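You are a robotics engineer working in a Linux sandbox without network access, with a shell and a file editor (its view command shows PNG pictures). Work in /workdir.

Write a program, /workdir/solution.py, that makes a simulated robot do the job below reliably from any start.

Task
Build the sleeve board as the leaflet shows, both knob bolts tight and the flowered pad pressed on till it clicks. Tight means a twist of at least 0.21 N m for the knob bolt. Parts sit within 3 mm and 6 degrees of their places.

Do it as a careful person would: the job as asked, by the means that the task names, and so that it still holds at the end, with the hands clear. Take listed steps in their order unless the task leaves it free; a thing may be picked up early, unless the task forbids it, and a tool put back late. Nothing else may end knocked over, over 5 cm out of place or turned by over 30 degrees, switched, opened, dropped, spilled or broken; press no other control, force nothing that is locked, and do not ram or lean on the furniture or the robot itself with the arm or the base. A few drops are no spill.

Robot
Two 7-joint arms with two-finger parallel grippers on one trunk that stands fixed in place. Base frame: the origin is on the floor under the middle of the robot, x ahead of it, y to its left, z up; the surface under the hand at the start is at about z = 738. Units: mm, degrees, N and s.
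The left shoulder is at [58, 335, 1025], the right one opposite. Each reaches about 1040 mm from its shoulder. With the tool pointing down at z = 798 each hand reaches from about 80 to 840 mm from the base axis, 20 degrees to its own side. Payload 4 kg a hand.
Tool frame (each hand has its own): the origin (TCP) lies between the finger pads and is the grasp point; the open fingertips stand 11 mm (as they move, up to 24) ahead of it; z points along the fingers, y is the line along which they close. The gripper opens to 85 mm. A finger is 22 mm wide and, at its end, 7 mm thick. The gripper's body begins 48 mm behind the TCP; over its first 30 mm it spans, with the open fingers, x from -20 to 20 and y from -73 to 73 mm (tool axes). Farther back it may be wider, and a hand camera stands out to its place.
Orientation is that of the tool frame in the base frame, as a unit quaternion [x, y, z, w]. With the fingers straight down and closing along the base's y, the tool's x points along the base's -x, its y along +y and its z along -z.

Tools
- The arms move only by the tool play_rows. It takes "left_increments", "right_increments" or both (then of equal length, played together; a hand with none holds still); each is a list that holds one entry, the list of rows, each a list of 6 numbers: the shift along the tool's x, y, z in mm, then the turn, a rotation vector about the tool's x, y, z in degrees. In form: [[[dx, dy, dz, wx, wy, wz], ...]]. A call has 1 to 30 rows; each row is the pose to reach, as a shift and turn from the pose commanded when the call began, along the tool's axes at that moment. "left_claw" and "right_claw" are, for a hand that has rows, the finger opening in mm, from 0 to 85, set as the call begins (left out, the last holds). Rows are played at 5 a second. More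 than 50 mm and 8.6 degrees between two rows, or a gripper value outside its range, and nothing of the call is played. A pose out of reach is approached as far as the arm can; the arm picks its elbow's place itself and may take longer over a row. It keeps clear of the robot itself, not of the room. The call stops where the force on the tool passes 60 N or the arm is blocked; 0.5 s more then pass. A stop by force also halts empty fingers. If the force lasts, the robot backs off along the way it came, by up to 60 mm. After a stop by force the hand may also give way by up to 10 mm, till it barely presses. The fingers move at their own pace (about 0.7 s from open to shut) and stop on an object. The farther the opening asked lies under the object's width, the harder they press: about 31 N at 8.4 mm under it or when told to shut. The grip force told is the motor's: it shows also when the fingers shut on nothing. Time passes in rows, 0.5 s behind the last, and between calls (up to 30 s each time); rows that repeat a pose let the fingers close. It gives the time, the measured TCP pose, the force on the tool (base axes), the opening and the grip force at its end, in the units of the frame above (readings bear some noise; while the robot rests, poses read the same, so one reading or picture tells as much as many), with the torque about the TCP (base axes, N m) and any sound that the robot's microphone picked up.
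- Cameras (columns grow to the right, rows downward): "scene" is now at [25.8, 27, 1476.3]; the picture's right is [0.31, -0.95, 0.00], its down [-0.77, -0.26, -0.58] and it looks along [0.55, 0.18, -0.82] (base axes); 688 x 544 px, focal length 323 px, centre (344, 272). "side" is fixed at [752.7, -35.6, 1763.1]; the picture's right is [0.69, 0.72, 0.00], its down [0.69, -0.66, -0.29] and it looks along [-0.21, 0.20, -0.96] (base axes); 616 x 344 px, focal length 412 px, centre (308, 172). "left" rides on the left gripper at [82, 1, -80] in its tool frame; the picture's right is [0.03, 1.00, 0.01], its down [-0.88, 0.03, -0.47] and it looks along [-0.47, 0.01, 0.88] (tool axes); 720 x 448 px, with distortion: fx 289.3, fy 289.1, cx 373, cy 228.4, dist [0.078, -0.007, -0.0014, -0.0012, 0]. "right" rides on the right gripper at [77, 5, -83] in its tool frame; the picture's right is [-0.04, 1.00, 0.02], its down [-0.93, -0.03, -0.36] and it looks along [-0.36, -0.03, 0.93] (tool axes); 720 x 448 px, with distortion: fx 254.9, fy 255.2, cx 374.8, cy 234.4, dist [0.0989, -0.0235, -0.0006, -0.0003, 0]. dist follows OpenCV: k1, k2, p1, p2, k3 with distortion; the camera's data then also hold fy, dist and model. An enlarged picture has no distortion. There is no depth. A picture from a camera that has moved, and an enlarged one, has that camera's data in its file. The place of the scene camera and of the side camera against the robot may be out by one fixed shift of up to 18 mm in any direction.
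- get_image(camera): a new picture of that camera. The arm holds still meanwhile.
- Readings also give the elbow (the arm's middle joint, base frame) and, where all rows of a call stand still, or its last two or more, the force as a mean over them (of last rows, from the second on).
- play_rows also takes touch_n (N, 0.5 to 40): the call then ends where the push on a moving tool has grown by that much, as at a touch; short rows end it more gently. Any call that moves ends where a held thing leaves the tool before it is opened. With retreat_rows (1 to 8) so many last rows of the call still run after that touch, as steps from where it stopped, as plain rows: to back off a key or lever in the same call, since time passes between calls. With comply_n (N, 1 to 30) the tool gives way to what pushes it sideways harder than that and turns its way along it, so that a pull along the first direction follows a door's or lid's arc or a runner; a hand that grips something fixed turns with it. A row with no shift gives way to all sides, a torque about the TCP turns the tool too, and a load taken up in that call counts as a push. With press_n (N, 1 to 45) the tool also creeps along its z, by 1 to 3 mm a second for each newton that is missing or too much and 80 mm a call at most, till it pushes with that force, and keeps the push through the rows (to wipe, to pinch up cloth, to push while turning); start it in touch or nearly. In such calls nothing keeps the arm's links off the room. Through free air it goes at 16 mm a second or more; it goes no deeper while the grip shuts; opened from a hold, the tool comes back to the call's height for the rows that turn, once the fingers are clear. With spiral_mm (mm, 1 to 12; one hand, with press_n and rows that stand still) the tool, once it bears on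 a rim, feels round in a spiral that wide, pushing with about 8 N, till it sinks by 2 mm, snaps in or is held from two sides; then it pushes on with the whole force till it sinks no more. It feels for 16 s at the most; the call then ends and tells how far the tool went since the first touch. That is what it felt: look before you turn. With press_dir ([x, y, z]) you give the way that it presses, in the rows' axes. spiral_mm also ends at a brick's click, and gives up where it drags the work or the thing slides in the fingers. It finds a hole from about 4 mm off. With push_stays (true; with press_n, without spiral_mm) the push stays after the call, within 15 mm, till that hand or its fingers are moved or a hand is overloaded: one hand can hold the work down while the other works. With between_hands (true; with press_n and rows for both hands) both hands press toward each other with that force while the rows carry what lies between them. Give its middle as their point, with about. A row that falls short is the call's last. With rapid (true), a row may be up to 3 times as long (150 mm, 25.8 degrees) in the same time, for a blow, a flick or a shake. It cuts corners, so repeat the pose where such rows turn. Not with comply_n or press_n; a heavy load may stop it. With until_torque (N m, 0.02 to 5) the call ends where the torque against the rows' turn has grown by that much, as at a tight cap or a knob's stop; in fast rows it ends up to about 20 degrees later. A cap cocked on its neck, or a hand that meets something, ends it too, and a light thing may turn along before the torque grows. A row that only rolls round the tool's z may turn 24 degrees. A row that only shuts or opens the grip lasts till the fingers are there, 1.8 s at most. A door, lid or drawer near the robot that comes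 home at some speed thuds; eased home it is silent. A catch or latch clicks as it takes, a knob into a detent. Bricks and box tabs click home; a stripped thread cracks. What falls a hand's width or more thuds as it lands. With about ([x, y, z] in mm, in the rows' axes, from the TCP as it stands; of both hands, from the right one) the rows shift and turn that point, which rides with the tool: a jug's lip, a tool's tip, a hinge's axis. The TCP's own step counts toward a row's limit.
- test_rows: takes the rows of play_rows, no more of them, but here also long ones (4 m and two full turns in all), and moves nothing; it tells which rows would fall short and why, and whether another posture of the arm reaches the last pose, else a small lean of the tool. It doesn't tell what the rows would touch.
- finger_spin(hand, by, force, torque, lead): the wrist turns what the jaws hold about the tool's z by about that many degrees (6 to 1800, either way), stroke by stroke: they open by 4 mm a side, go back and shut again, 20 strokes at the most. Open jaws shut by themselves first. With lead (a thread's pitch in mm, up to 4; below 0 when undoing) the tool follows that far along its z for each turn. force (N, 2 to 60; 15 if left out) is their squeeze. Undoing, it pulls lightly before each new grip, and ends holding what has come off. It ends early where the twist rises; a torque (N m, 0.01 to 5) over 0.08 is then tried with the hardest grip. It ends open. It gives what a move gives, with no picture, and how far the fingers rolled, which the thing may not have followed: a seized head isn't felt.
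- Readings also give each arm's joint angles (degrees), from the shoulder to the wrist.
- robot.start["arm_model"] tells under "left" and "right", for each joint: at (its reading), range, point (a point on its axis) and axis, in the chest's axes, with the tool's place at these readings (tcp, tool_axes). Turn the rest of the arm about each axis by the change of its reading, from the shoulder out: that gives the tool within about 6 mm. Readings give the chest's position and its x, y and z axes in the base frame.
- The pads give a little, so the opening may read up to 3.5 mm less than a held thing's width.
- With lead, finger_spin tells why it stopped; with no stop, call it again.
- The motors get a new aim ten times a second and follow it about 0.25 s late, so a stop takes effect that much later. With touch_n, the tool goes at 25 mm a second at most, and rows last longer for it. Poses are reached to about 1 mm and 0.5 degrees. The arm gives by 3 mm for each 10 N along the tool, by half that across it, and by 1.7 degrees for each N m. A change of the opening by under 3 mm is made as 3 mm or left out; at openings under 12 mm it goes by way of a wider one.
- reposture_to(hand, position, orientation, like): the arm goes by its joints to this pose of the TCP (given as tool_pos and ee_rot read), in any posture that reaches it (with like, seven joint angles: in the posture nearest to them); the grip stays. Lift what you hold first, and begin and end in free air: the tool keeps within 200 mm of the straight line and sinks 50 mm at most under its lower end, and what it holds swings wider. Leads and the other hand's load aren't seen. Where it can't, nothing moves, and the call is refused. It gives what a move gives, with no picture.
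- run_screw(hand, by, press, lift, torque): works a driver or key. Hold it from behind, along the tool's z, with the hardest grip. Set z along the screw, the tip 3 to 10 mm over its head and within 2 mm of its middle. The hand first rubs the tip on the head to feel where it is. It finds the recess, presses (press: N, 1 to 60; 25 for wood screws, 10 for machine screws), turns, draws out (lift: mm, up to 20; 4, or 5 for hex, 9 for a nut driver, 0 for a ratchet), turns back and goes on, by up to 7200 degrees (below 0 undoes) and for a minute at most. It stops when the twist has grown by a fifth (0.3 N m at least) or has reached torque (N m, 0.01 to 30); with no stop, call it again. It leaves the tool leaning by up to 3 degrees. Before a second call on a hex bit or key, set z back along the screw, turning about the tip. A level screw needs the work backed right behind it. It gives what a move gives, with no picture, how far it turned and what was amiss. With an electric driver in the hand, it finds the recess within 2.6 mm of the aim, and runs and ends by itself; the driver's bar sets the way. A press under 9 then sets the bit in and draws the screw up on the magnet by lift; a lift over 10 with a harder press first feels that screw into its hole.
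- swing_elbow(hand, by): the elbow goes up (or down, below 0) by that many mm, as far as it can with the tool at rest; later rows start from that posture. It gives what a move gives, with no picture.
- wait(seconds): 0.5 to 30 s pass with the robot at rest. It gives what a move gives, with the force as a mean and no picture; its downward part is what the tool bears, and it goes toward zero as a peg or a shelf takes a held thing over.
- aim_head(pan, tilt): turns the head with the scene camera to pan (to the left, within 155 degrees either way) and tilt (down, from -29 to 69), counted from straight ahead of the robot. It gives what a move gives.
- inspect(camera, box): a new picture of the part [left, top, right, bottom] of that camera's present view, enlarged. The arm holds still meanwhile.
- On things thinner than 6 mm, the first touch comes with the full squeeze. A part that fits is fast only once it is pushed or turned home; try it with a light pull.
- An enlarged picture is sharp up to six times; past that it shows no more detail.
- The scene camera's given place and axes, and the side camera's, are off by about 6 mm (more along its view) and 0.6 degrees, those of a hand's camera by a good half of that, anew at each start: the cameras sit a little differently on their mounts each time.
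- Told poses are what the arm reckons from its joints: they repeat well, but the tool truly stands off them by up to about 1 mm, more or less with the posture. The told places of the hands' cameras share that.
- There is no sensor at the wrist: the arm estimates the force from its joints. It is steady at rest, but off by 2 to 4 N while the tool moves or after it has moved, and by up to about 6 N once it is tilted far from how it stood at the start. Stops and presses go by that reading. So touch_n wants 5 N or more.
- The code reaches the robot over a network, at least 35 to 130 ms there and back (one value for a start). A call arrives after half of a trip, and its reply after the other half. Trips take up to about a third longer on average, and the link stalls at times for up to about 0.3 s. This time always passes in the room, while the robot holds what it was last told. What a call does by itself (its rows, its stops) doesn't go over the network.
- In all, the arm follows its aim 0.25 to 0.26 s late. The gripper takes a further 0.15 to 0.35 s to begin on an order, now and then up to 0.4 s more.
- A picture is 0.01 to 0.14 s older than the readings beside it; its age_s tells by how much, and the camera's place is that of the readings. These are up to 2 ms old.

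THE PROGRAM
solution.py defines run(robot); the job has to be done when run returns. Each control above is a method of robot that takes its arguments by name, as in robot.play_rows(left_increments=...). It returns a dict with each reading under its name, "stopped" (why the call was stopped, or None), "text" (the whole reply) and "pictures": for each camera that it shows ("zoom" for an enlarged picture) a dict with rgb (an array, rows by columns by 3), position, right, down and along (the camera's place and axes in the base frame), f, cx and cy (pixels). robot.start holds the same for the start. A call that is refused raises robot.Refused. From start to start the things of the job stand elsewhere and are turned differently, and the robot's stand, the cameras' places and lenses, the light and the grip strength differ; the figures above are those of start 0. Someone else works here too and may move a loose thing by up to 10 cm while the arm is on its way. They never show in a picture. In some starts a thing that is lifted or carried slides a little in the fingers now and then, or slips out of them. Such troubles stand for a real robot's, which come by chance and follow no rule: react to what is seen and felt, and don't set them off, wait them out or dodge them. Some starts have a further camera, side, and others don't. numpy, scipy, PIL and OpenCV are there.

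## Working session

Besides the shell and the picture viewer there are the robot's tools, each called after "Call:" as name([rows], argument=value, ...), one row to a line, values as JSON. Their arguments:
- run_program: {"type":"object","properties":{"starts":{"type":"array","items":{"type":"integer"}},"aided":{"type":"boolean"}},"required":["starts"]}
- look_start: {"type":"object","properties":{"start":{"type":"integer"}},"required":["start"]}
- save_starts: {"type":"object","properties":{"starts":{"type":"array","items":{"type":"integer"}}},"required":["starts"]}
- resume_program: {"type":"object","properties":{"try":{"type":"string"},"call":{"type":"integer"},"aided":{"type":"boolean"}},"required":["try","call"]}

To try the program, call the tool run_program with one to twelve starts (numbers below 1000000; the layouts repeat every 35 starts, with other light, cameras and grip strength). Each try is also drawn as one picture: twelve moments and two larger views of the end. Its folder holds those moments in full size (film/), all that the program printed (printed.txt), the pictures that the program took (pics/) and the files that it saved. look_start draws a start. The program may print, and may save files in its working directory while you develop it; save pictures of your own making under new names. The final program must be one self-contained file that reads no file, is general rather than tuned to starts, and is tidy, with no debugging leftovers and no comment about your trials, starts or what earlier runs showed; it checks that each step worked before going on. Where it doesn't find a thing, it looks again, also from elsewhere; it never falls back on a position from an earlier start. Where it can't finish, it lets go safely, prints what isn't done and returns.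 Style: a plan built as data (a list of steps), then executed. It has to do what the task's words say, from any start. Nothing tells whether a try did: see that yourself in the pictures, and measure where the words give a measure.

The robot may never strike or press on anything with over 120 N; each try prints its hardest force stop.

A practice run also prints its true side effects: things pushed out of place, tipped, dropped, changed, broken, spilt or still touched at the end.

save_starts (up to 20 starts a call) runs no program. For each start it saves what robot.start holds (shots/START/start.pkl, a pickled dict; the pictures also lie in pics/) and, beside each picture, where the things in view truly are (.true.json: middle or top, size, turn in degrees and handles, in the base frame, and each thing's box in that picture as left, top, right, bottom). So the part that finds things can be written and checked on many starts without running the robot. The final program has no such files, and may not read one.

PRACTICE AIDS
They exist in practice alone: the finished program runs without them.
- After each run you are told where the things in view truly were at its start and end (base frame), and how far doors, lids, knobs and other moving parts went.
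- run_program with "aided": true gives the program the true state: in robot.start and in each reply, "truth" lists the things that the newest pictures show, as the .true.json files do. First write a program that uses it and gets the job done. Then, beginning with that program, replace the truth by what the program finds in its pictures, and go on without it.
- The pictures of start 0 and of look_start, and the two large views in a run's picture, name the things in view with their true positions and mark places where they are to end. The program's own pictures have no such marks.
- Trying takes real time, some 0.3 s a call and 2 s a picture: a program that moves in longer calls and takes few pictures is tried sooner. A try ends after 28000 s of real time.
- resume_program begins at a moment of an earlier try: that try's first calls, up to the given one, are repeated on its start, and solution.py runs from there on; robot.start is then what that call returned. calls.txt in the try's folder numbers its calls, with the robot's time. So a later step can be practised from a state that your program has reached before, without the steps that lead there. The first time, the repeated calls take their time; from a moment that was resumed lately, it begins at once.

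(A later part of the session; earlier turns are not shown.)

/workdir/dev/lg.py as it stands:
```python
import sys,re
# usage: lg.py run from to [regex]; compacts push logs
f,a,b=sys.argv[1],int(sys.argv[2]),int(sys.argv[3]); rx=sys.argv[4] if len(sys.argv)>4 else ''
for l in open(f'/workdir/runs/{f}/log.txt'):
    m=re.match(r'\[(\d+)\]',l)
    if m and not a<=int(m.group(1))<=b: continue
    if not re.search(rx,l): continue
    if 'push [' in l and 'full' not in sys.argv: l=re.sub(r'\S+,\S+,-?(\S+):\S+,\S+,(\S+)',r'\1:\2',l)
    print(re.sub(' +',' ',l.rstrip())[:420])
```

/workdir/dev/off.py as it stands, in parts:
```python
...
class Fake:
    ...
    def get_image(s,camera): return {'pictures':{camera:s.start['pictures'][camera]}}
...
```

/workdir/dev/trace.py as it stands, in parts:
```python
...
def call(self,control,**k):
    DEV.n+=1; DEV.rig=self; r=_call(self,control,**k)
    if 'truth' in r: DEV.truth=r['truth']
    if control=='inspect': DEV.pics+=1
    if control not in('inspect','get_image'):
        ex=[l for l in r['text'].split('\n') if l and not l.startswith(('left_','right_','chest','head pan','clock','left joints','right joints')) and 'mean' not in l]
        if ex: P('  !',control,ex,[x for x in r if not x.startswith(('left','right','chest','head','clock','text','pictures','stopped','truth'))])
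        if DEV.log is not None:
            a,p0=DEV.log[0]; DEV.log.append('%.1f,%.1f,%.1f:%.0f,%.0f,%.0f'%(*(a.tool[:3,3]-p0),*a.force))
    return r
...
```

```bash
cd /workdir; for r in 12 29 3; do echo == $r; python3 dev/lg.py 017_start$r 60 800 'TRUE bolt|!|TROUBLE|stopover|bolt|board|^\S+ \[' | cut -c1-170; done
```

```text
== 12
[335] examine board[697.6 102.8 752.5] y-113.3 t0.1 true[698, 103, 752] y-113 t0 m1.00 ['1.00', '1.00', '1.00']
[341] picked board left cost 0.4 lean 0 open 58.1 of 57.0 F 35.7
[346] measure_grip board[544.7 24.1 863. ] y-102.7 t0.4 true[545, 25, 864] y-103 t1 m0.99 ['1.00', '0.99', '0.97']
[350] measure_grip board[541.1 18.3 847.1] y-102.7 t0.5 true[542, 19, 848] y-103 t1 m0.96 ['1.00', '0.91', '0.94']
[370] TRUE board [149.52 0.62 89.67] [ 77.78 102.29] -102.0 0
[396] TRUE board [149.52 0.62 89.67] [ 77.78 102.29] -102.0 0
[454] examine bolt[ 575.3 -328.8 747.7] y-6.9 t83.3 true[574, -328, 750] y-67 t82 m0.70 ['0.67', '0.00', '0.72']
[460] picked bolt right cost 0.7 lean 40 open 27.8 of 27.2 F 35.8
[464] measure_grip bolt[571.6 156.7 913.5] y75.7 t0.6 true[571, 156, 914] y-77 t1 m0.78 ['0.59', '0.86']
[468] measure_grip bolt[571.9 158.8 893. ] y75.6 t1.9 true[572, 157, 894] y-77 t1 m0.76 ['0.57', '0.58', '0.88']
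[487] TRUE bolt [162.28 141.15 9.78] [-17.03 36.24] 49.0 82
== 29
[367] stopover [833.27 303.43 734.19] 0.3200104699999997
[371] examine board[815.8 244.8 744.9] y-97.6 t0.1 true[816, 245, 746] y-98 t0 m1.00 ['1.00', '1.00', '1.00']
[377] picked board left cost 3.4 lean 15 open 7.6 of 7.2 F 29.0
[386] examine board[700.6 360.5 745.4] y157.8 t0.1 true[701, 361, 746] y158 t0 m1.00 ['0.99', '1.00', '1.00']
[391] picked board left cost 0.4 lean 0 open 59.6 of 58.6 F 28.6
[395] measure_grip board[620.4 148.9 861.4] y-83.5 t0.2 true[620, 149, 862] y-84 t0 m0.99 ['1.00', '0.98']
[398] measure_grip board[621. 148.9 841.9] y-83.5 t0.2 true[621, 149, 843] y-84 t0 m0.99 ['1.00', '0.99']
[417] TRUE board [149.57 0.33 90.59] [ 78.02 101.85] -84.0 0
[443] TRUE board [149.57 0.33 90.59] [ 78.02 101.85] -84.0 0
[493] stopover [ 564.47 -198.7 737.09] 0.1589810089999979
[499] examine bolt[ 736.7 -333.7 741.9] y-111.7 t82.3 true[737, -334, 743] y137 t82 m0.88 ['0.70', '0.83', '0.97']
[505] picked bolt right cost 1.8 lean 0 open 28.8 of 28.0 F 29.0
[517] examine bolt[ 550.6 -149.1 740.1] y80.0 t81.4 true[550, -150, 744] y-16 t82 m0.81 ['0.85', '0.97', '0.60']
[523] picked bolt left cost 0.2 lean 40 open 28.8 of 28.0 F 29.4
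[527] measure_grip bolt[605.2 292. 908.2] y87.9 t0.6 true[605, 290, 908] y-76 t1 m0.87 ['0.89', '0.86']
[530] measure_grip bolt[605.3 293.8 888. ] y87.5 t0.2 true[605, 292, 888] y-76 t0 m0.87 ['0.87', '0.87']
[592] TRUE bolt [ 0.15 -0.15 65.92] [ 11.71 118.43] -76.0 0
[597] ! finger_spin ['fingers rolled: 830.0', 'strokes: 6'] ['fingers rolled', 'strokes']
[597] [-0.53 -0.16 -0.83] [-0.21 0.21 -0.02] 42.0 804.2
[598] TRUE bolt [ 0.15 -0.15 63.85] [ 9.64 116.36] 173.0 0
[599] ! finger_spin ['fingers rolled: 720.0', 'strokes: 5'] ['fingers rolled', 'strokes']
[599] [-0.33 -0.36 -2.13] [-0.22 0.24 -0.03] 42.0 865.2
[600] TRUE bolt [ 0.15 -0.15 61.78] [ 7.57 114.28] 174.0 0
[601] ! finger_spin ['fingers rolled: 372.0', 'strokes: 5', 'stopped: the twist at the wrist rose to the torque asked for'] ['fingers rolled', 'strokes']
[601] [ 0.07 -0.16 -1.43] [-0.19 0.43 0.14] 42.0 915.8
[602] TRUE bolt [ 0.15 -0.15 60.74] [ 6.53 113.25] 160.0 0
[603] stopover None 0.10062187000000122
[603] TROUBLE no hand can take the bolt as it lies
[608] {'name': 'knob bolt', 'centre': [899.0, -61.0, 744.0], 'size': [29.0, 29.0, 103.0], 'yaw': -106.0, 'tilt': 82, 'foot_top_z': [719.0, 769.0]}
[619] stopover None 0.10288334900000251
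[619] TROUBLE no hand can take the bolt as it lies
[622] {'name': 'knob bolt', 'centre': [899.0, -61.0, 744.0], 'size': [29.0, 29.0, 103.0], 'yaw': -106.0, 'tilt': 82, 'foot_top_z': [719.0, 769.0]}
[633] stopover None 0.10134770999999887
[633] TROUBLE no hand can take the bolt as it lies
[636] {'name': 'knob bolt', 'centre': [899.0, -61.0, 744.0], 'size': [29.0, 29.0, 103.0], 'yaw': -106.0, 'tilt': 82, 'foot_top_z': [719.0, 769.0]}
[647] stopover None 0.10047481000000147
[647] TROUBLE no hand can take the bolt as it lies
== 3
[183] ! play_rows ['stops so far: 1', 'stopped in row 2 (right hand): the arm was blocked; the commanded pose is now the measured one'] ['stops so far']
[184] ! play_rows ['stops so far: 1'] ['stops so far']
[185] ! play_rows ['stops so far: 1'] ['stops so far']
[187] ! play_rows ['stops so far: 1'] ['stops so far']
[188] ! play_rows ['stops so far: 1'] ['stops so far']
[189] ! play_rows ['stops so far: 1'] ['stops so far']
[190] ! play_rows ['stops so far: 1'] ['stops so far']
[193] ! play_rows ['stops so far: 1'] ['stops so far']
[194] ! play_rows ['stops so far: 1'] ['stops so far']
[195] ! play_rows ['stops so far: 1'] ['stops so far']
[196] ! play_rows ['stops so far: 1'] ['stops so far']
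[197] ! play_rows ['stops so far: 1'] ['stops so far']
[198] ! play_rows ['stops so far: 1'] ['stops so far']
[201] ! play_rows ['stops so far: 1'] ['stops so far']
[204] ! play_rows ['stops so far: 1'] ['stops so far']
[205] ! play_rows ['stops so far: 1'] ['stops so far']
[206] ! play_rows ['stops so far: 1'] ['stops so far']
[207] ! play_rows ['stops so far: 1'] ['stops so far']
[208] ! play_rows ['stops so far: 1'] ['stops so far']
[209] ! play_rows ['stops so far: 1'] ['stops so far']
[210] ! play_rows ['stops so far: 1'] ['stops so far']
[211] ! play_rows ['stops so far: 1'] ['stops so far']
[212] ! play_rows ['stops so far: 1'] ['stops so far']
[213] ! play_rows ['stops so far: 1'] ['stops so far']
[214] ! play_rows ['stops so far: 1'] ['stops so far']
[215] ! play_rows ['stops so far: 1'] ['stops so far']
[216] ! play_rows ['stops so far: 1'] ['stops so far']
[217] ! play_rows ['stops so far: 1'] ['stops so far']
[218] ! play_rows ['stops so far: 1'] ['stops so far']
[219] ! play_rows ['stops so far: 1'] ['stops so far']
[220] ! play_rows ['stops so far: 1'] ['stops so far']
[221] ! play_rows ['stops so far: 1'] ['stops so far']
[222] ! play_rows ['stops so far: 1'] ['stops so far']
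[223] ! play_rows ['stops so far: 1'] ['stops so far']
[224] ! play_rows ['stops so far: 1'] ['stops so far']
[225] ! play_rows ['stops so far: 1'] ['stops so far']
[226] ! play_rows ['stops so far: 1'] ['stops so far']
[227] ! play_rows ['stops so far: 1'] ['stops so far']
[228] ! play_rows ['stops so far: 1'] ['stops so far']
[229] ! play_rows ['stops so far: 1'] ['stops so far']
[230] ! play_rows ['stops so far: 1'] ['stops so far']
[231] ! play_rows ['stops so far: 1'] ['stops so far']
[232] ! play_rows ['stops so far: 1'] ['stops so far']
[234] ! play_rows ['stops so far: 1'] ['stops so far']
[235] ! play_rows ['stops so far: 1'] ['stops so far']
[236] ! play_rows ['stops so far: 1'] ['stops so far']
[237] ! play_rows ['stops so far: 1'] ['stops so far']
[238] ! play_rows ['stops so far: 1'] ['stops so far']
[239] ! play_rows ['stops so far: 1'] ['stops so far']
[240] ! play_rows ['stops so far: 1'] ['stops so far']
[241] ! play_rows ['stops so far: 1'] ['stops so far']
[242] ! play_rows ['stops so far: 1'] ['stops so far']
[243] ! play_rows ['stops so far: 1'] ['stops so far']
[244] ! play_rows ['stops so far: 1'] ['stops so far']
[245] ! play_rows ['stops so far: 1'] ['stops so far']
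[246] ! play_rows ['stops so far: 1'] ['stops so far']
[247] ! play_rows ['stops so far: 1'] ['stops so far']
[248] ! play_rows ['stops so far: 1'] ['stops so far']
[249] ! play_rows ['stops so far: 1'] ['stops so far']
[250] ! play_rows ['stops so far: 1'] ['stops so far']
[252] ! play_rows ['stops so far: 1'] ['stops so far']
[253] ! play_rows ['stops so far: 1'] ['stops so far']
[254] ! play_rows ['stops so far: 1'] ['stops so far']
[255] ! play_rows ['stops so far: 1'] ['stops so far']
[258] ! play_rows ['stops so far: 1'] ['stops so far']
[259] ! play_rows ['stops so far: 1'] ['stops so far']
[260] ! play_rows ['stops so far: 1'] ['stops so far']
[261] ! play_rows ['stops so far: 1'] ['stops so far']
[262] ! play_rows ['stops so far: 1'] ['stops so far']
[263] ! play_rows ['stops so far: 1'] ['stops so far']
[267] ! play_rows ['stops so far: 1'] ['stops so far']
[271] ! play_rows ['stops so far: 1'] ['stops so far']
[272] ! play_rows ['stops so far: 1'] ['stops so far']
[273] ! play_rows ['stops so far: 1'] ['stops so far']
[274] ! play_rows ['stops so far: 1'] ['stops so far']
[275] ! play_rows ['stops so far: 1'] ['stops so far']
[276] ! play_rows ['stops so far: 1'] ['stops so far']
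[277] ! play_rows ['stops so far: 1'] ['stops so far']
[278] ! play_rows ['stops so far: 1'] ['stops so far']
[279] ! play_rows ['stops so far: 1'] ['stops so far']
[280] ! play_rows ['stops so far: 1'] ['stops so far']
[281] ! play_rows ['stops so far: 1'] ['stops so far']
[282] ! play_rows ['stops so far: 1'] ['stops so far']
[284] ! play_rows ['stops so far: 1'] ['stops so far']
[285] ! play_rows ['stops so far: 1'] ['stops so far']
[286] ! reposture_to ['stops so far: 1'] ['stops so far']
[287] ! play_rows ['stops so far: 1'] ['stops so far']
[288] ! play_rows ['stops so far: 1'] ['stops so far']
[289] ! play_rows ['stops so far: 1'] ['stops so far']
[290] ! play_rows ['stops so far: 1'] ['stops so far']
[291] ! play_rows ['stops so far: 1'] ['stops so far']
[292] ! play_rows ['stops so far: 1'] ['stops so far']
[293] ! play_rows ['stops so far: 1'] ['stops so far']
[294] ! play_rows ['stops so far: 1'] ['stops so far']
[295] ! play_rows ['stops so far: 1'] ['stops so far']
[296] ! play_rows ['stops so far: 1'] ['stops so far']
[297] ! play_rows ['stops so far: 1'] ['stops so far']
[298] ! play_rows ['stops so far: 1'] ['stops so far']
[299] ! play_rows ['stops so far: 1'] ['stops so far']
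[300] ! play_rows ['stops so far: 1'] ['stops so far']
[301] ! play_rows ['stops so far: 1'] ['stops so far']
[302] ! play_rows ['stops so far: 1'] ['stops so far']
[303] ! play_rows ['stops so far: 1'] ['stops so far']
[304] ! play_rows ['stops so far: 1'] ['stops so far']
[305] ! play_rows ['stops so far: 1'] ['stops so far']
[306] ! play_rows ['stops so far: 1'] ['stops so far']
[307] ! play_rows ['stops so far: 1'] ['stops so far']
[309] ! play_rows ['stops so far: 1'] ['stops so far']
[313] ! play_rows ['stops so far: 1'] ['stops so far']
[314] ! play_rows ['stops so far: 1'] ['stops so far']
[315] ! play_rows ['stops so far: 1'] ['stops so far']
[316] ! play_rows ['stops so far: 1'] ['stops so far']
[317] ! play_rows ['stops so far: 1'] ['stops so far']
[318] ! play_rows ['stops so far: 1'] ['stops so far']
[319] ! play_rows ['stops so far: 1'] ['stops so far']
[322] ! play_rows ['stops so far: 1'] ['stops so far']
[325] ! play_rows ['stops so far: 1'] ['stops so far']
[326] ! play_rows ['stops so far: 1'] ['stops so far']
[327] ! play_rows ['stops so far: 1'] ['stops so far']
[328] ! play_rows ['stops so far: 1'] ['stops so far']
[329] ! play_rows ['stops so far: 1'] ['stops so far']
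[330] ! play_rows ['stops so far: 1'] ['stops so far']
[331] ! play_rows ['stops so far: 1'] ['stops so far']
[332] ! play_rows ['stops so far: 1'] ['stops so far']
[333] ! play_rows ['stops so far: 1'] ['stops so far']
[334] ! play_rows ['stops so far: 1'] ['stops so far']
[335] ! play_rows ['stops so far: 1'] ['stops so far']
[336] ! play_rows ['stops so far: 1'] ['stops so far']
[338] ! play_rows ['stops so far: 1'] ['stops so far']
[339] ! play_rows ['stops so far: 1'] ['stops so far']
[340] ! play_rows ['stops so far: 1'] ['stops so far']
[341] ! play_rows ['stops so far: 1'] ['stops so far']
[342] ! play_rows ['stops so far: 1'] ['stops so far']
[343] ! play_rows ['stops so far: 1'] ['stops so far']
[344] ! play_rows ['stops so far: 1'] ['stops so far']
[345] ! play_rows ['stops so far: 1'] ['stops so far']
[346] ! play_rows ['stops so far: 1'] ['stops so far']
[347] ! play_rows ['stops so far: 1'] ['stops so far']
[348] ! play_rows ['stops so far: 1'] ['stops so far']
[349] ! play_rows ['stops so far: 1'] ['stops so far']
[350] ! play_rows ['stops so far: 1'] ['stops so far']
[351] ! play_rows ['stops so far: 1'] ['stops so far']
[352] ! play_rows ['stops so far: 1'] ['stops so far']
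[353] ! play_rows ['stops so far: 1'] ['stops so far']
[354] ! play_rows ['stops so far: 1'] ['stops so far']
[355] ! play_rows ['stops so far: 1'] ['stops so far']
[356] ! play_rows ['stops so far: 1'] ['stops so far']
[357] ! play_rows ['stops so far: 1'] ['stops so far']
[358] ! play_rows ['stops so far: 1'] ['stops so far']
[359] ! play_rows ['stops so far: 1'] ['stops so far']
[360] stopover [763.02 134.85 750.29] 0.4601731700000009
[361] ! play_rows ['stops so far: 1'] ['stops so far']
[364] examine board[854.7 57.1 761.7] y100.4 t0.1 true[854, 57, 762] y100 t0 m0.99 ['1.00', '0.99', '0.97']
[365] ! play_rows ['stops so far: 1'] ['stops so far']
[366] ! play_rows ['stops so far: 1'] ['stops so far']
[367] ! play_rows ['stops so far: 1'] ['stops so far']
[368] ! play_rows ['stops so far: 1'] ['stops so far']
[369] ! play_rows ['stops so far: 1'] ['stops so far']
[370] ! play_rows ['stops so far: 1'] ['stops so far']
[371] ! play_rows ['stops so far: 1'] ['stops so far']
[371] picked board left cost 3.6 lean 30 open 7.9 of 7.5 F 37.2
[372] ! play_rows ['stops so far: 1'] ['stops so far']
[373] ! play_rows ['stops so far: 1'] ['stops so far']
[374] ! play_rows ['stops so far: 1'] ['stops so far']
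[375] ! play_rows ['stops so far: 1'] ['stops so far']
[376] ! play_rows ['stops so far: 1'] ['stops so far']
[379] examine board[700. 270.2 761.8] y114.9 t0.1 true[700, 270, 762] y115 t0 m1.00 ['1.00', '0.99', '0.99']
[380] ! play_rows ['stops so far: 1'] ['stops so far']
[381] ! play_rows ['stops so far: 1'] ['stops so far']
[382] ! play_rows ['stops so far: 1'] ['stops so far']
[383] ! play_rows ['stops so far: 1'] ['stops so far']
[384] ! play_rows ['stops so far: 1'] ['stops so far']
[385] ! play_rows ['stops so far: 1'] ['stops so far']
[385] picked board left cost 0.5 lean 0 open 61.1 of 60.3 F 37.4
[386] ! play_rows ['stops so far: 1'] ['stops so far']
[387] ! play_rows ['stops so far: 1'] ['stops so far']
[390] measure_grip board[641.9 17.9 879.3] y-86.1 t0.3 true[642, 18, 880] y-86 t0 m0.99 ['1.00', '0.99', '0.99']
[391] ! play_rows ['stops so far: 1'] ['stops so far']
[394] measure_grip board[642. 17.5 859.5] y-86.1 t0.3 true[642, 18, 860] y-86 t0 m0.99 ['1.00', '0.98', '1.00']
[395] ! play_rows ['stops so far: 1'] ['stops so far']
[396] ! play_rows ['stops so far: 1'] ['stops so far']
[397] ! play_rows ['stops so far: 1'] ['stops so far']
[398] ! play_rows ['stops so far: 1'] ['stops so far']
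[399] ! play_rows ['stops so far: 1'] ['stops so far']
[400] ! play_rows ['stops so far: 1'] ['stops so far']
[401] ! play_rows ['stops so far: 1'] ['stops so far']
[402] ! play_rows ['stops so far: 1'] ['stops so far']
[403] ! play_rows ['stops so far: 1'] ['stops so far']
[404] ! play_rows ['stops so far: 1'] ['stops so far']
[405] ! play_rows ['stops so far: 1'] ['stops so far']
[406] ! play_rows ['stops so far: 1'] ['stops so far']
[407] ! play_rows ['stops so far: 1'] ['stops so far']
[408] ! play_rows ['stops so far: 1'] ['stops so far']
[409] ! play_rows ['stops so far: 1'] ['stops so far']
[410] ! play_rows ['stops so far: 1'] ['stops so far']
[411] TRUE board [148.56 -0.9 89.88] [ 77.67 101.81] -86.0 0
[412] ! play_rows ['stops so far: 1'] ['stops so far']
[413] ! play_rows ['stops so far: 1'] ['stops so far']
[414] ! play_rows ['stops so far: 1'] ['stops so far']
[415] ! play_rows ['stops so far: 1'] ['stops so far']
[416] ! play_rows ['stops so far: 1'] ['stops so far']
[417] ! play_rows ['stops so far: 1'] ['stops so far']
[418] ! play_rows ['stops so far: 1'] ['stops so far']
[419] ! play_rows ['stops so far: 1'] ['stops so far']
[420] ! play_rows ['stops so far: 1'] ['stops so far']
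[421] ! play_rows ['stops so far: 1'] ['stops so far']
[422] ! play_rows ['stops so far: 1'] ['stops so far']
[423] ! play_rows ['stops so far: 1'] ['stops so far']
[424] ! play_rows ['stops so far: 1'] ['stops so far']
[425] ! play_rows ['stops so far: 1'] ['stops so far']
[426] ! play_rows ['stops so far: 1'] ['stops so far']
[427] ! play_rows ['stops so far: 1'] ['stops so far']
[428] ! play_rows ['stops so far: 1'] ['stops so far']
[429] ! play_rows ['stops so far: 1'] ['stops so far']
[430] ! play_rows ['stops so far: 1'] ['stops so far']
[431] ! play_rows ['stops so far: 1'] ['stops so far']
[432] ! play_rows ['stops so far: 1'] ['stops so far']
[433] ! play_rows ['stops so far: 1'] ['stops so far']
[434] ! play_rows ['stops so far: 1'] ['stops so far']
[435] ! play_rows ['stops so far: 1'] ['stops so far']
[436] ! play_rows ['stops so far: 1'] ['stops so far']
[437] TRUE board [148.56 -0.9 89.88] [ 77.67 101.81] -86.0 0
[438] ! play_rows ['stops so far: 1'] ['stops so far']
[439] ! play_rows ['stops so far: 1'] ['stops so far']
[443] ! play_rows ['stops so far: 1'] ['stops so far']
[444] ! play_rows ['stops so far: 1'] ['stops so far']
[445] ! play_rows ['stops so far: 1'] ['stops so far']
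[446] ! play_rows ['stops so far: 1'] ['stops so far']
[447] ! play_rows ['stops so far: 1'] ['stops so far']
[448] ! play_rows ['stops so far: 1'] ['stops so far']
[449] ! play_rows ['stops so far: 1'] ['stops so far']
[453] ! play_rows ['stops so far: 1'] ['stops so far']
[457] ! play_rows ['stops so far: 1'] ['stops so far']
[458] ! play_rows ['stops so far: 1'] ['stops so far']
[459] ! play_rows ['stops so far: 1'] ['stops so far']
[460] ! play_rows ['stops so far: 1'] ['stops so far']
[461] ! play_rows ['stops so far: 1'] ['stops so far']
[462] ! play_rows ['stops so far: 1'] ['stops so far']
[463] ! play_rows ['stops so far: 1'] ['stops so far']
[464] ! play_rows ['stops so far: 1'] ['stops so far']
[465] ! play_rows ['stops so far: 1'] ['stops so far']
[466] ! play_rows ['stops so far: 1'] ['stops so far']
[467] ! play_rows ['stops so far: 1'] ['stops so far']
[469] ! play_rows ['stops so far: 1'] ['stops so far']
[473] ! play_rows ['stops so far: 1'] ['stops so far']
[474] ! play_rows ['stops so far: 1'] ['stops so far']
[475] ! play_rows ['stops so far: 1'] ['stops so far']
[476] ! play_rows ['stops so far: 1'] ['stops so far']
[477] ! play_rows ['stops so far: 1'] ['stops so far']
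[478] ! play_rows ['stops so far: 1'] ['stops so far']
[479] ! play_rows ['stops so far: 1'] ['stops so far']
[480] ! play_rows ['stops so far: 1'] ['stops so far']
[481] ! play_rows ['stops so far: 1'] ['stops so far']
[484] ! play_rows ['stops so far: 1'] ['stops so far']
[487] ! play_rows ['stops so far: 1'] ['stops so far']
[488] ! play_rows ['stops so far: 1'] ['stops so far']
[489] ! play_rows ['stops so far: 1'] ['stops so far']
[490] ! play_rows ['stops so far: 1'] ['stops so far']
[491] ! play_rows ['stops so far: 1'] ['stops so far']
[492] ! play_rows ['stops so far: 1'] ['stops so far']
[494] ! play_rows ['stops so far: 1'] ['stops so far']
[495] ! play_rows ['stops so far: 1'] ['stops so far']
[496] ! play_rows ['stops so far: 1'] ['stops so far']
[497] ! play_rows ['stops so far: 1'] ['stops so far']
[500] examine bolt[ 534.9 -174.6 757.8] y30.1 t82.3 true[534, -175, 760] y-81 t82 m0.91 ['0.86', '0.97', '0.86']
[501] ! play_rows ['stops so far: 1'] ['stops so far']
[502] ! play_rows ['stops so far: 1'] ['stops so far']
[503] ! play_rows ['stops so far: 1'] ['stops so far']
[504] ! play_rows ['stops so far: 1'] ['stops so far']
[505] ! play_rows ['stops so far: 1'] ['stops so far']
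[506] ! play_rows ['stops so far: 1'] ['stops so far']
[506] picked bolt left cost 0.2 lean 50 open 29.7 of 28.8 F 36.8
[507] ! play_rows ['stops so far: 1'] ['stops so far']
[508] ! play_rows ['stops so far: 1'] ['stops so far']
[511] measure_grip bolt[631.4 168.5 925.8] y64.6 t0.5 true[631, 167, 926] y-97 t0 m0.88 ['0.85', '0.89', '0.89']
[512] ! play_rows ['stops so far: 1'] ['stops so far']
[515] measure_grip bolt[632.5 168.5 905.8] y64.7 t0.1 true[631, 166, 906] y-97 t0 m0.88 ['0.81', '0.91', '0.88']
[516] ! play_rows ['stops so far: 1'] ['stops so far']
[517] ! play_rows ['stops so far: 1'] ['stops so far']
[518] ! play_rows ['stops so far: 1'] ['stops so far']
[519] ! play_rows ['stops so far: 1'] ['stops so far']
[520] ! play_rows ['stops so far: 1'] ['stops so far']
[521] ! play_rows ['stops so far: 1'] ['stops so far']
[522] ! play_rows ['stops so far: 1'] ['stops so far']
[523] ! play_rows ['stops so far: 1'] ['stops so far']
[524] ! play_rows ['stops so far: 1'] ['stops so far']
[525] ! play_rows ['stops so far: 1'] ['stops so far']
[526] ! play_rows ['stops so far: 1'] ['stops so far']
[527] ! play_rows ['stops so far: 1'] ['stops so far']
[528] ! play_rows ['stops so far: 1'] ['stops so far']
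[529] ! play_rows ['stops so far: 1'] ['stops so far']
[530] ! play_rows ['stops so far: 1'] ['stops so far']
[531] ! play_rows ['stops so far: 1'] ['stops so far']
[532] ! play_rows ['stops so far: 1'] ['stops so far']
[533] ! play_rows ['stops so far: 1'] ['stops so far']
[534] ! play_rows ['stops so far: 1'] ['stops so far']
[535] ! play_rows ['stops so far: 1'] ['stops so far']
[536] ! play_rows ['stops so far: 1'] ['stops so far']
[537] ! play_rows ['stops so far: 1'] ['stops so far']
[538] ! play_rows ['stops so far: 1'] ['stops so far']
[539] ! play_rows ['stops so far: 1'] ['stops so far']
[540] ! play_rows ['stops so far: 1'] ['stops so far']
[541] ! play_rows ['stops so far: 1'] ['stops so far']
[542] ! play_rows ['stops so far: 1'] ['stops so far']
[543] ! play_rows ['stops so far: 1'] ['stops so far']
[544] ! play_rows ['stops so far: 1'] ['stops so far']
[545] ! play_rows ['stops so far: 1'] ['stops so far']
[546] ! play_rows ['stops so far: 1'] ['stops so far']
[547] ! play_rows ['stops so far: 1'] ['stops so far']
[548] ! play_rows ['stops so far: 1'] ['stops so far']
[549] ! play_rows ['stops so far: 1'] ['stops so far']
[550] ! play_rows ['stops so far: 1'] ['stops so far']
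[551] ! play_rows ['stops so far: 1'] ['stops so far']
[552] ! play_rows ['stops so far: 1'] ['stops so far']
[553] ! play_rows ['stops so far: 1'] ['stops so far']
[554] ! play_rows ['stops so far: 1'] ['stops so far']
[555] ! play_rows ['stops so far: 1'] ['stops so far']
[556] ! play_rows ['stops so far: 1'] ['stops so far']
[557] ! play_rows ['stops so far: 1'] ['stops so far']
[558] ! play_rows ['stops so far: 1'] ['stops so far']
[559] ! play_rows ['stops so far: 1'] ['stops so far']
[560] ! play_rows ['stops so far: 1'] ['stops so far']
[561] ! play_rows ['stops so far: 1'] ['stops so far']
[562] ! play_rows ['stops so far: 1'] ['stops so far']
[563] ! play_rows ['stops so far: 1'] ['stops so far']
[564] ! play_rows ['stops so far: 1'] ['stops so far']
[565] ! play_rows ['stops so far: 1'] ['stops so far']
[566] ! play_rows ['stops so far: 1'] ['stops so far']
[567] ! play_rows ['stops so far: 1'] ['stops so far']
[568] ! play_rows ['stops so far: 1'] ['stops so far']
[569] ! play_rows ['stops so far: 1'] ['stops so far']
[570] ! play_rows ['stops so far: 1'] ['stops so far']
[571] ! play_rows ['stops so far: 1'] ['stops so far']
[572] ! play_rows ['stops so far: 1'] ['stops so far']
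[573] ! play_rows ['stops so far: 1'] ['stops so far']
[574] ! play_rows ['stops so far: 1'] ['stops so far']
[575] ! play_rows ['stops so far: 1'] ['stops so far']
[576] ! play_rows ['stops so far: 1'] ['stops so far']
[577] ! play_rows ['stops so far: 1'] ['stops so far']
[578] ! play_rows ['stops so far: 1'] ['stops so far']
[579] ! play_rows ['stops so far: 1'] ['stops so far']
[580] ! play_rows ['stops so far: 1'] ['stops so far']
[581] ! play_rows ['stops so far: 1'] ['stops so far']
[582] ! play_rows ['stops so far: 1'] ['stops so far']
[583] ! play_rows ['stops so far: 1'] ['stops so far']
[584] TRUE bolt [ 1. -0.59 71.92] [ 17.31 124.94] -97.0 1
[585] ! play_rows ['stops so far: 1'] ['stops so far']
[586] ! play_rows ['stops so far: 1'] ['stops so far']
[587] ! play_rows ['stops so far: 1'] ['stops so far']
[588] ! finger_spin ['stops so far: 1', 'fingers rolled: 820.0', 'strokes: 6'] ['stops so far', 'fingers rolled', 'strokes']
[588] [ 0.29 -0.93 -0.54] [-0.16 0.01 0.2 ] 43.6 818.3
[589] TRUE bolt [ 1.07 0.42 64.88] [ 11.28 116.9 ] 162.0 0
[590] ! finger_spin ['stops so far: 1', 'fingers rolled: 720.0', 'strokes: 5'] ['stops so far', 'fingers rolled', 'strokes']
[590] [ 0.49 -0.33 -2.34] [0.14 0.13 0.11] 42.2 878.8
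[591] TRUE bolt [ 1.07 0.42 62.87] [ 9.27 114.88] 161.0 0
[592] ! finger_spin ['stops so far: 1', 'fingers rolled: 720.0', 'strokes: 5'] ['stops so far', 'fingers rolled', 'strokes']
[592] [ 0.99 -0.43 -3.14] [-0.21 0.15 0.18] 42.2 939.9
[593] TRUE bolt [ 1.07 0.42 60.86] [ 7.26 112.87] 160.0 0
[594] ! finger_spin ['stops so far: 1', 'fingers rolled: 143.0', 'strokes: 3', 'stopped: the twist at the wrist rose to the torque asked for'] ['stops so far', 'fingers r
[594] [ 0.59 0.27 -3.64] [-0.3 -0.12 0.12] 42.2 967.1
[595] TRUE bolt [ 0.06 0.49 59.85] [ 7.26 112.87] -4.0 0
[596] ! play_rows ['stops so far: 1'] ['stops so far']
[596] stopover [ 830.95 -212.58 753.27] 2.241045588999995
[597] ! play_rows ['stops so far: 1'] ['stops so far']
[598] ! play_rows ['stops so far: 1'] ['stops so far']
[599] ! play_rows ['stops so far: 1'] ['stops so far']
[600] ! play_rows ['stops so far: 1'] ['stops so far']
[603] examine bolt[ 749.3 -193. 762. ] y86.5 t80.8 true[751, -195, 760] y-121 t82 m0.67 ['0.72', '0.00', '0.66']
[603] TROUBLE no hand can take the bolt as it lies
[604] ! play_rows ['stops so far: 1'] ['stops so far']
[605] ! play_rows ['stops so far: 1'] ['stops so far']
[606] ! play_rows ['stops so far: 1'] ['stops so far']
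[607] ! play_rows ['stops so far: 1'] ['stops so far']
[608] {'name': 'knob bolt', 'centre': [751.0, -195.0, 760.0], 'size': [30.0, 30.0, 105.0], 'yaw': -121.0, 'tilt': 82, 'foot_top_z': [734.0, 786.0]}
[619] stopover [ 832.87 -210.01 753.27] 2.0773653599999946
[620] ! play_rows ['stops so far: 1'] ['stops so far']
[621] ! play_rows ['stops so far: 1'] ['stops so far']
[624] examine bolt[ 750.2 -193.5 760.9] y97.1 t81.0 true[751, -195, 760] y-121 t82 m0.66 ['0.71', '0.00', '0.65']
[624] TROUBLE no hand can take the bolt as it lies
[625] ! play_rows ['stops so far: 1'] ['stops so far']
[626] ! play_rows ['stops so far: 1'] ['stops so far']
[627] ! play_rows ['stops so far: 1'] ['stops so far']
[628] ! play_rows ['stops so far: 1'] ['stops so far']
[629] {'name': 'knob bolt', 'centre': [751.0, -195.0, 760.0], 'size': [30.0, 30.0, 105.0], 'yaw': -121.0, 'tilt': 82, 'foot_top_z': [734.0, 786.0]}
[640] stopover [ 832.87 -210.01 753.27] 1.9952649000000022
[641] ! play_rows ['stops so far: 1'] ['stops so far']
[642] ! play_rows ['stops so far: 1'] ['stops so far']
[645] examine bolt[ 751.9 -194.7 757.3] y46.9 t82.2 true[751, -195, 760] y-121 t82 m0.88 ['0.56', '0.00', '0.93']
[645] TROUBLE no hand can take the bolt as it lies
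[646] ! play_rows ['stops so far: 1'] ['stops so far']
[647] ! play_rows ['stops so far: 1'] ['stops so far']
[648] ! play_rows ['stops so far: 1'] ['stops so far']
[649] ! play_rows ['stops so far: 1'] ['stops so far']
[650] {'name': 'knob bolt', 'centre': [751.0, -195.0, 760.0], 'size': [30.0, 30.0, 105.0], 'yaw': -121.0, 'tilt': 82, 'foot_top_z': [734.0, 786.0]}
[661] stopover [ 832.87 -210.01 753.27] 2.031052109000001
[662] ! play_rows ['stops so far: 1'] ['stops so far']
[663] ! play_rows ['stops so far: 1'] ['stops so far']
[666] examine bolt[ 750.3 -194. 761.4] y73.9 t80.1 true[751, -195, 760] y-121 t82 m0.69 ['0.76', '0.00', '0.68']
[666] TROUBLE no hand can take the bolt as it lies
```

```bash
cd /workdir; python3 - <<'E'
import cv2,numpy as np
fs=['017_start0/f0497_bolt','017_start0/f0595_bolt']
import glob
fs=['runs/'+f+'.jpg' for f in fs]+sorted(glob.glob('runs/017_start12/f*_bolt.jpg'))[-2:-1]
ims=[cv2.imread(f)[:480] for f in fs]; print([i.shape for i in ims],fs)
r2=np.hstack(ims[1:])[:,:2128]; r2=np.pad(r2,((0,0),(0,2128-r2.shape[1]),(0,0)))
cv2.imwrite('/tmp/m.png',cv2.resize(np.vstack([ims[0],r2]),None,fx=.7,fy=.7,interpolation=cv2.INTER_AREA))
E
```

```text
[(480, 2128, 3), (480, 720, 3), (480, 1408, 3)] ['runs/017_start0/f0497_bolt.jpg', 'runs/017_start0/f0595_bolt.jpg', 'runs/017_start12/f0464_bolt.jpg']
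```

View /tmp/m.png

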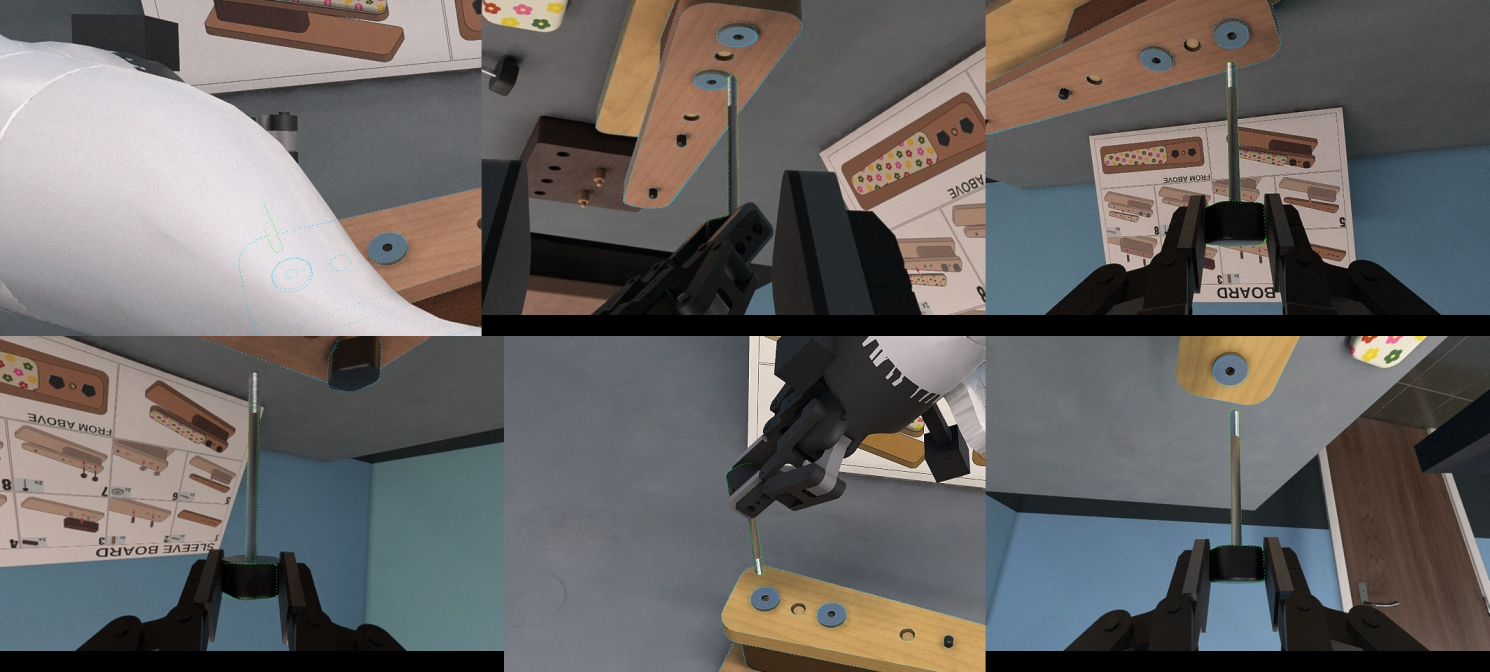

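```bash
cd /workdir; sed -i "s/'left joints','right joints')) and/'left joints','right joints','stops so far')) and/; s/if ex: P('  !',control,ex,.*/if ex: P('  !',control,ex)/" dev/trace.py; sed -i "s/    if not re.search(rx,l): continue/    if not re.search(rx,l) or \"['stops so far: 1'] \" in l: continue/" dev/lg.py; python3 dev/lg.py 017_start12 462 490 '' full | cut -c1-330| head -8; python3 dev/lg.py 017_start3 120 215 | cut -c1-200 | head -22; python3 dev/lg.py 017_start3 516 584 | cut -c1-330 | head -3; ls runs/017_start29/*.pkl | tr '\n' ' '
```

```text
[464] measure_grip bolt[571.6 156.7 913.5] y75.7 t0.6 true[571, 156, 914] y-77 t1 m0.78 ['0.59', '0.86']
[464] grip change [ 1.44 1.36 -1.65] [-0.73 0.47 0.45] plank [-0.17 0.27 -0. ] open 27.8
[468] measure_grip bolt[571.9 158.8 893. ] y75.6 t1.9 true[572, 157, 894] y-77 t1 m0.76 ['0.57', '0.58', '0.88']
[468] grip change [ 0.55 -0.15 0.42] [0.2 1.55 0.05] plank [0.08 0.09 0. ] open 27.8
[475] lined up, miss [ 0.12 0.49 -0.4 ] [ 0.27 -0.06 0. ]
[484] push [80.5 8. ] [-0.2 -1.5 0.7] -0.1,0.1,-1.4:-0,-1,1 -0.4,-0.3,-2.8:-0,-1,1 -0.2,-0.3,-4.1:0,-1,2 0.1,-0.1,-5.8:0,-1,2 0.1,-0.1,-7.0:0,-1,2 0.2,-0.1,-7.2:0,-1,4 -0.1,-0.3,-7.2:1,-2,8 -0.1,-0.2,-7.3:0,-3,11 0.2,0.1,-7.2:1,-2,5
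[487] TRUE bolt [162.28 141.15 9.78] [-17.03 36.24] 49.0 82
[121] TRUE dowel [31.01 -1.39 24.38] [ 4.24 44.47] 22.0 1
[127] examine dowel[ 598.7 -376.9 769.1] y109.0 t0.3 true[599, -377, 770] y109 t0 m0.98 ['0.93', '1.00', '0.99']
[133] picked dowel right cost 0.2 lean 15 open 11.6 of 11.9 F 37.1
[137] measure_grip dowel[643.7 43. 819.4] y109.0 t1.7 true[642, 43, 816] y109 t0 m0.74 ['0.00', '0.74']
[137] grip change [ 2.33 -0.11 -3.61] [ 0.09 -1.8 -0.04] plank [-0.25 -0.3 -0.01] open 11.6
[140] measure_grip dowel[641.2 42.1 793.6] y109.0 t0.9 true[640, 42, 792] y109 t2 m0.83 ['0.70', '0.88']
[140] grip change [-0.85 0.43 1.43] [-0.79 0.4 -0.18] plank [-0.09 0.11 -0.01] open 11.6
[146] lined up, miss [-0.33 -0.17 0.29] [-0.29 0.12 -0. ]
[157] push [ 8.5 16. ] [-1.2 0.1 0.9] 1.6:1 3.5:2 3.9:2 4.9:4 5.0:7 5.7:9 7.7:10 7.7:12 7.9:16 9.4:16 9.5:6
[160] TRUE dowel [124.58 -1.36 28.42] [ 8.26 48.5 ] 109.0 2
[183] ! play_rows ['stops so far: 1', 'stopped in row 2 (right hand): the arm was blocked; the commanded pose is now the measured one'] ['stops so far']
[184] push [32.46 42. ] [-0.4 0.5 1.2] 0.9:1 2.5:1 2.6:4 2.6:4 2.7:7 2.7:9 2.8:13 3.3:15 3.4:17 3.5:20 5.2:22 7.1:22 7.2:26 7.2:28 7.3:31 7.4:33 7.4:36 7.4:40 6.8:4 6.8:2
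[186] TRUE dowel [124.65 -0.36 24.4 ] [ 4.24 44.47] 109.0 0
[192] examine riser[710.3 337.9 779.4] y-6.3 t0.1 true[710, 337, 780] y-6 t0 m0.95 ['0.91', '0.98']
[197] picked riser left cost 0.1 lean 0 open 43.2 of 43.3 F 36.6
[200] measure_grip riser[638.2 100.2 850.8] y-86.2 t1.5 true[637, 99, 851] y-86 t0 m0.94 ['0.94', '0.93']
[200] grip change [-0.02 -1.43 0.34] [ 1.64 0.11 -0.15] plank [ 0.18 0.58 -0. ] open 43.2
[203] measure_grip riser[637.7 101.6 831.9] y-86.2 t0.2 true[636, 101, 833] y-86 t2 m0.92 ['0.93', '0.91']
[203] grip change [-0.01 -0.39 -0.16] [ 0.14 -0.06 0.05] plank [0.12 0.11 0. ] open 43.2
[211] lined up, miss [ 0.39 0. -0.24] [ 0.29 -0.11 0.07]
[523] lined up, miss [-0.35 0.54 -0.05] [-0.2 -0.01 -0. ]
[581] push [80.5 8. ] [ 1.9 1.2 -0.5] 1.4:-2 2.8:-1 4.1:-1 5.4:0 7.4:0 8.7:0 10.1:-0 11.7:-1 13.4:-2 15.0:0 16.3:-0 17.6:-1 19.0:-1 20.8:-1 22.0:0 23.3:0 25.2:2 26.7:-0 28.2:-0 29.3:1 31.4:-0 32.4:-1 34.7:2 35.9:-1 37.0:-0 38.0:0 40.3:1 42.0:-2 43.1:0 44.4:0 46.4:-1 47.5:-1 49.3:-0 50.6:-0 52.6:-2 53.7:-1 55.1:-0 57.7:1 58.5:-0 
[584] TRUE bolt [ 1. -0.59 71.92] [ 17.31 124.94] -97.0 1
runs/017_start29/cal_plank.pkl runs/017_start29/cal_stand.pkl runs/017_start29/state122.pkl runs/017_start29/state183.pkl runs/017_start29/state246.pkl runs/017_start29/state303.pkl runs/017_start29/state367.pkl runs/017_start29/state443.pkl runs/017_start29/state472.pkl runs/017_start29/state493.pkl runs/017_start29/state596.pkl runs/017_start29/state603.pkl runs/017_start29/state65.pkl runs/017_start29/survey.pkl runs/017_start29/survey616.pkl runs/017_start29/survey630.pkl runs/017_start29/survey644.pkl 
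```

```bash
cd /workdir; python3 dev/lg.py 017_start3 0 120 | cut -c1-150 | sed -n '5,10p;12,20p'; cat > solution.py <<'E'
def run(robot):
    s=robot.start; h=min(('left','right'),key=lambda h:s[h+'_tool_pos'][2])
    def show(r,tag):
        t=robot.get_image(camera=h)['truth']; b=max([x for x in t if 'bolt' in x['name']],key=lambda x:x['centre'][2]); p=[x for x in t if 'plank' in x['name']][0]
        print(tag,r.get('fingers rolled'),r.get('strokes'),(r['stopped'] or '')[:60],r.get('heard'),r[h+'_torque'][2],b['yaw'],b['centre'][2],p['yaw'],r['clock'])
    def rows(a,n=1,**k): return robot.play_rows(**{h+'_increments':[[[0,0,0,0,0,a]]*n]},**k)
    show(rows(0,4,**{h+'_claw':0}),'grip')
    for i in range(8): show(rows(3,5),'roll')
    show(rows(0,4,**{h+'_claw':44}),'open')
    for tq in(.3,.4,.5,.7,1.0):
        show(robot.finger_spin(hand=h,by=720,force=25,torque=tq,lead=1),tq)
E
```

```text
[36] calibrate_hand plank[643.2 18.4 758.7] y-86.2 t0.0 true[643, 18, 759] y-86 t0 m0.99 ['1.00', '1.00', '1.00', '0.99', '1.00', '1.00', '1.00', '0.9
[54] calibrate_hand stand[ 690.7 -320. 770.4] y-89.1 t0.0 true[691, -320, 774] y-89 t0 m0.97 ['0.98', '0.99', '0.95', '0.97', '0.96', '0.98', '0.97', 
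[55] level 749.7872925677876 749.622366011044 scale 0.9941501994039709 0.9908983395817161
[55] head 0.9756468797564688 0.9605734767025089
[55] scene [ -1.28 -4.64 -17.4 ] [ 0.01 0.42 -0.12]
[55] left [-4.24 -3.42 -0.7 ] [ 0.14 -0.05 -0.07]
[55] time 64.18547940254211 14.166279495
[65] examine dowel[ 580.9 -234.2 770.4] y-99.0 t0.4 true[581, -233, 770] y-99 t0 m1.00 ['0.98', '1.00', '1.00']
[70] picked dowel right cost 0.2 lean 15 open 11.6 of 11.9 F 36.9
[75] measure_grip dowel[634. 137.4 814.1] y20.8 t1.1 true[634, 137, 814] y21 t0 m0.87 ['0.83', '0.96', '0.85']
[75] grip change [-1.27 -0.32 1.4 ] [-1.07 -0.45 -0.16] plank [ 0.06 -0.46 -0.01] open 11.6
[79] measure_grip dowel[635.9 137.3 794.9] y21.1 t0.7 true[635, 137, 795] y21 t1 m0.89 ['0.96', '1.00', '0.85']
[79] grip change [ 0.66 0.33 -0.82] [-0.26 -0.59 -0.24] plank [-0.24 0.01 -0.01] open 11.6
[81] lined up, miss [-0.18 -0.03 -0.43] [0.08 0.26 0. ]
[90] push [ 8.5 16. ] [-1.5 0.5 0.3] 1.8:1 2.9:1 3.8:1 6.1:2 6.1:4 6.2:7 7.0:9 9.0:10 9.0:4
```

Call:
resume_program(try="017_start0", call=578, aided=true)

```text
start 0: the program ran to its end; ended at 972 s after 30 calls; force stops 0; side effects: sleeve bolt0 on the floor; picture: runs/018_start0/film.png
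truly, at the start (base frame, mm): base plank middle [566.0, 159.0, 746.0], turned -67.0 degrees; riser block middle [447.0, 490.0, 767.0], turned -141.0 degrees; tapered board middle [600.0, 473.0, 749.0], turned 112.0 degrees; dowel middle [743.0, -50.0, 757.0], turned -92.0 degrees; dowel middle [364.0, 172.0, 757.0], turned -148.0 degrees; dowel middle [617.0, 87.0, 775.0], turned 103.0 degrees; dowel middle [595.0, -228.0, 757.0], turned -29.0 degrees; washer middle [634.0, -88.0, 781.0], turned 88.0 degrees; washer middle [653.0, -154.0, 781.0], turned -77.0 degrees; flowered pad middle [412.0, 210.0, 746.0], turned 108.0 degrees; knob bolt middle [432.0, 11.0, 747.0], turned -177.0 degrees; knob bolt middle [487.0, -98.0, 747.0], turned 92.0 degrees; hardware stand middle [643.0, -121.0, 761.0], turned -74.0 degrees; leaflet middle [876.0, 276.0, 877.0], turned -79.0 degrees
truly, at the end (base frame, mm): base plank middle [360.0, 186.0, 746.0], turned -150.0 degrees; riser block middle [431.0, 227.0, 785.0], turned -150.0 degrees; tapered board middle [361.0, 186.0, 827.0], turned -150.0 degrees; dowel middle [463.0, 246.0, 808.0], turned -173.0 degrees; dowel middle [381.0, 198.0, 761.0], turned 129.0 degrees; dowel middle [463.0, 245.0, 761.0], turned 20.0 degrees; dowel middle [382.0, 199.0, 808.0], turned 7.0 degrees; washer middle [488.0, 260.0, 832.0], turned 6.0 degrees; washer middle [437.0, 232.0, 832.0], turned -154.0 degrees; flowered pad middle [341.0, 264.0, 746.0], turned 26.0 degrees; knob bolt middle [257.0, 5.0, 36.0], turned -73.0 degrees; knob bolt middle [489.0, 260.0, 797.0], turned 97.0 degrees; leaflet middle [876.0, 276.0, 877.0], turned -79.0 degrees; hardware stand middle [643.0, -121.0, 761.0], turned -74.0 degrees
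grip None None  None -0.03 -165.0 797.0 -67.0 868.6
roll None None  None 0.21 -167.0 797.0 -67.0 870.2
roll None None  None 0.27 -169.0 797.0 -67.0 871.9
roll None None  None 0.08 -171.0 797.0 -67.0 873.6
roll None None  None 0.29 -172.0 797.0 -67.0 875.2
roll None None  None 0.17 -175.0 797.0 -67.0 876.9
roll None None  None 0.25 -177.0 797.0 -69.0 878.6
roll None None  None 0.14 180.0 797.0 -71.0 880.2
roll None None  None 0.21 180.0 797.0 -71.0 881.9
open None None  None 0.02 180.0 797.0 -71.0 883.8
0.3 1.0 2 the twist at the wrist rose to the torque asked for None -0.12 -177.0 797.0 -71.0 896.3
0.4 1.0 2 the twist at the wrist rose to the torque asked for None -0.07 -180.0 797.0 -71.0 909.1
0.5 193.0 5 the grip shut on nothing thud 0.01 97.0 797.0 -150.0 955.3
0.7 1.0 1 the grip shut on nothing None 0.14 97.0 797.0 -150.0 969.3
1.0 0.0 0 the jaws are shut, and hold nothing None 0.14 97.0 797.0 -150.0 971.5
```

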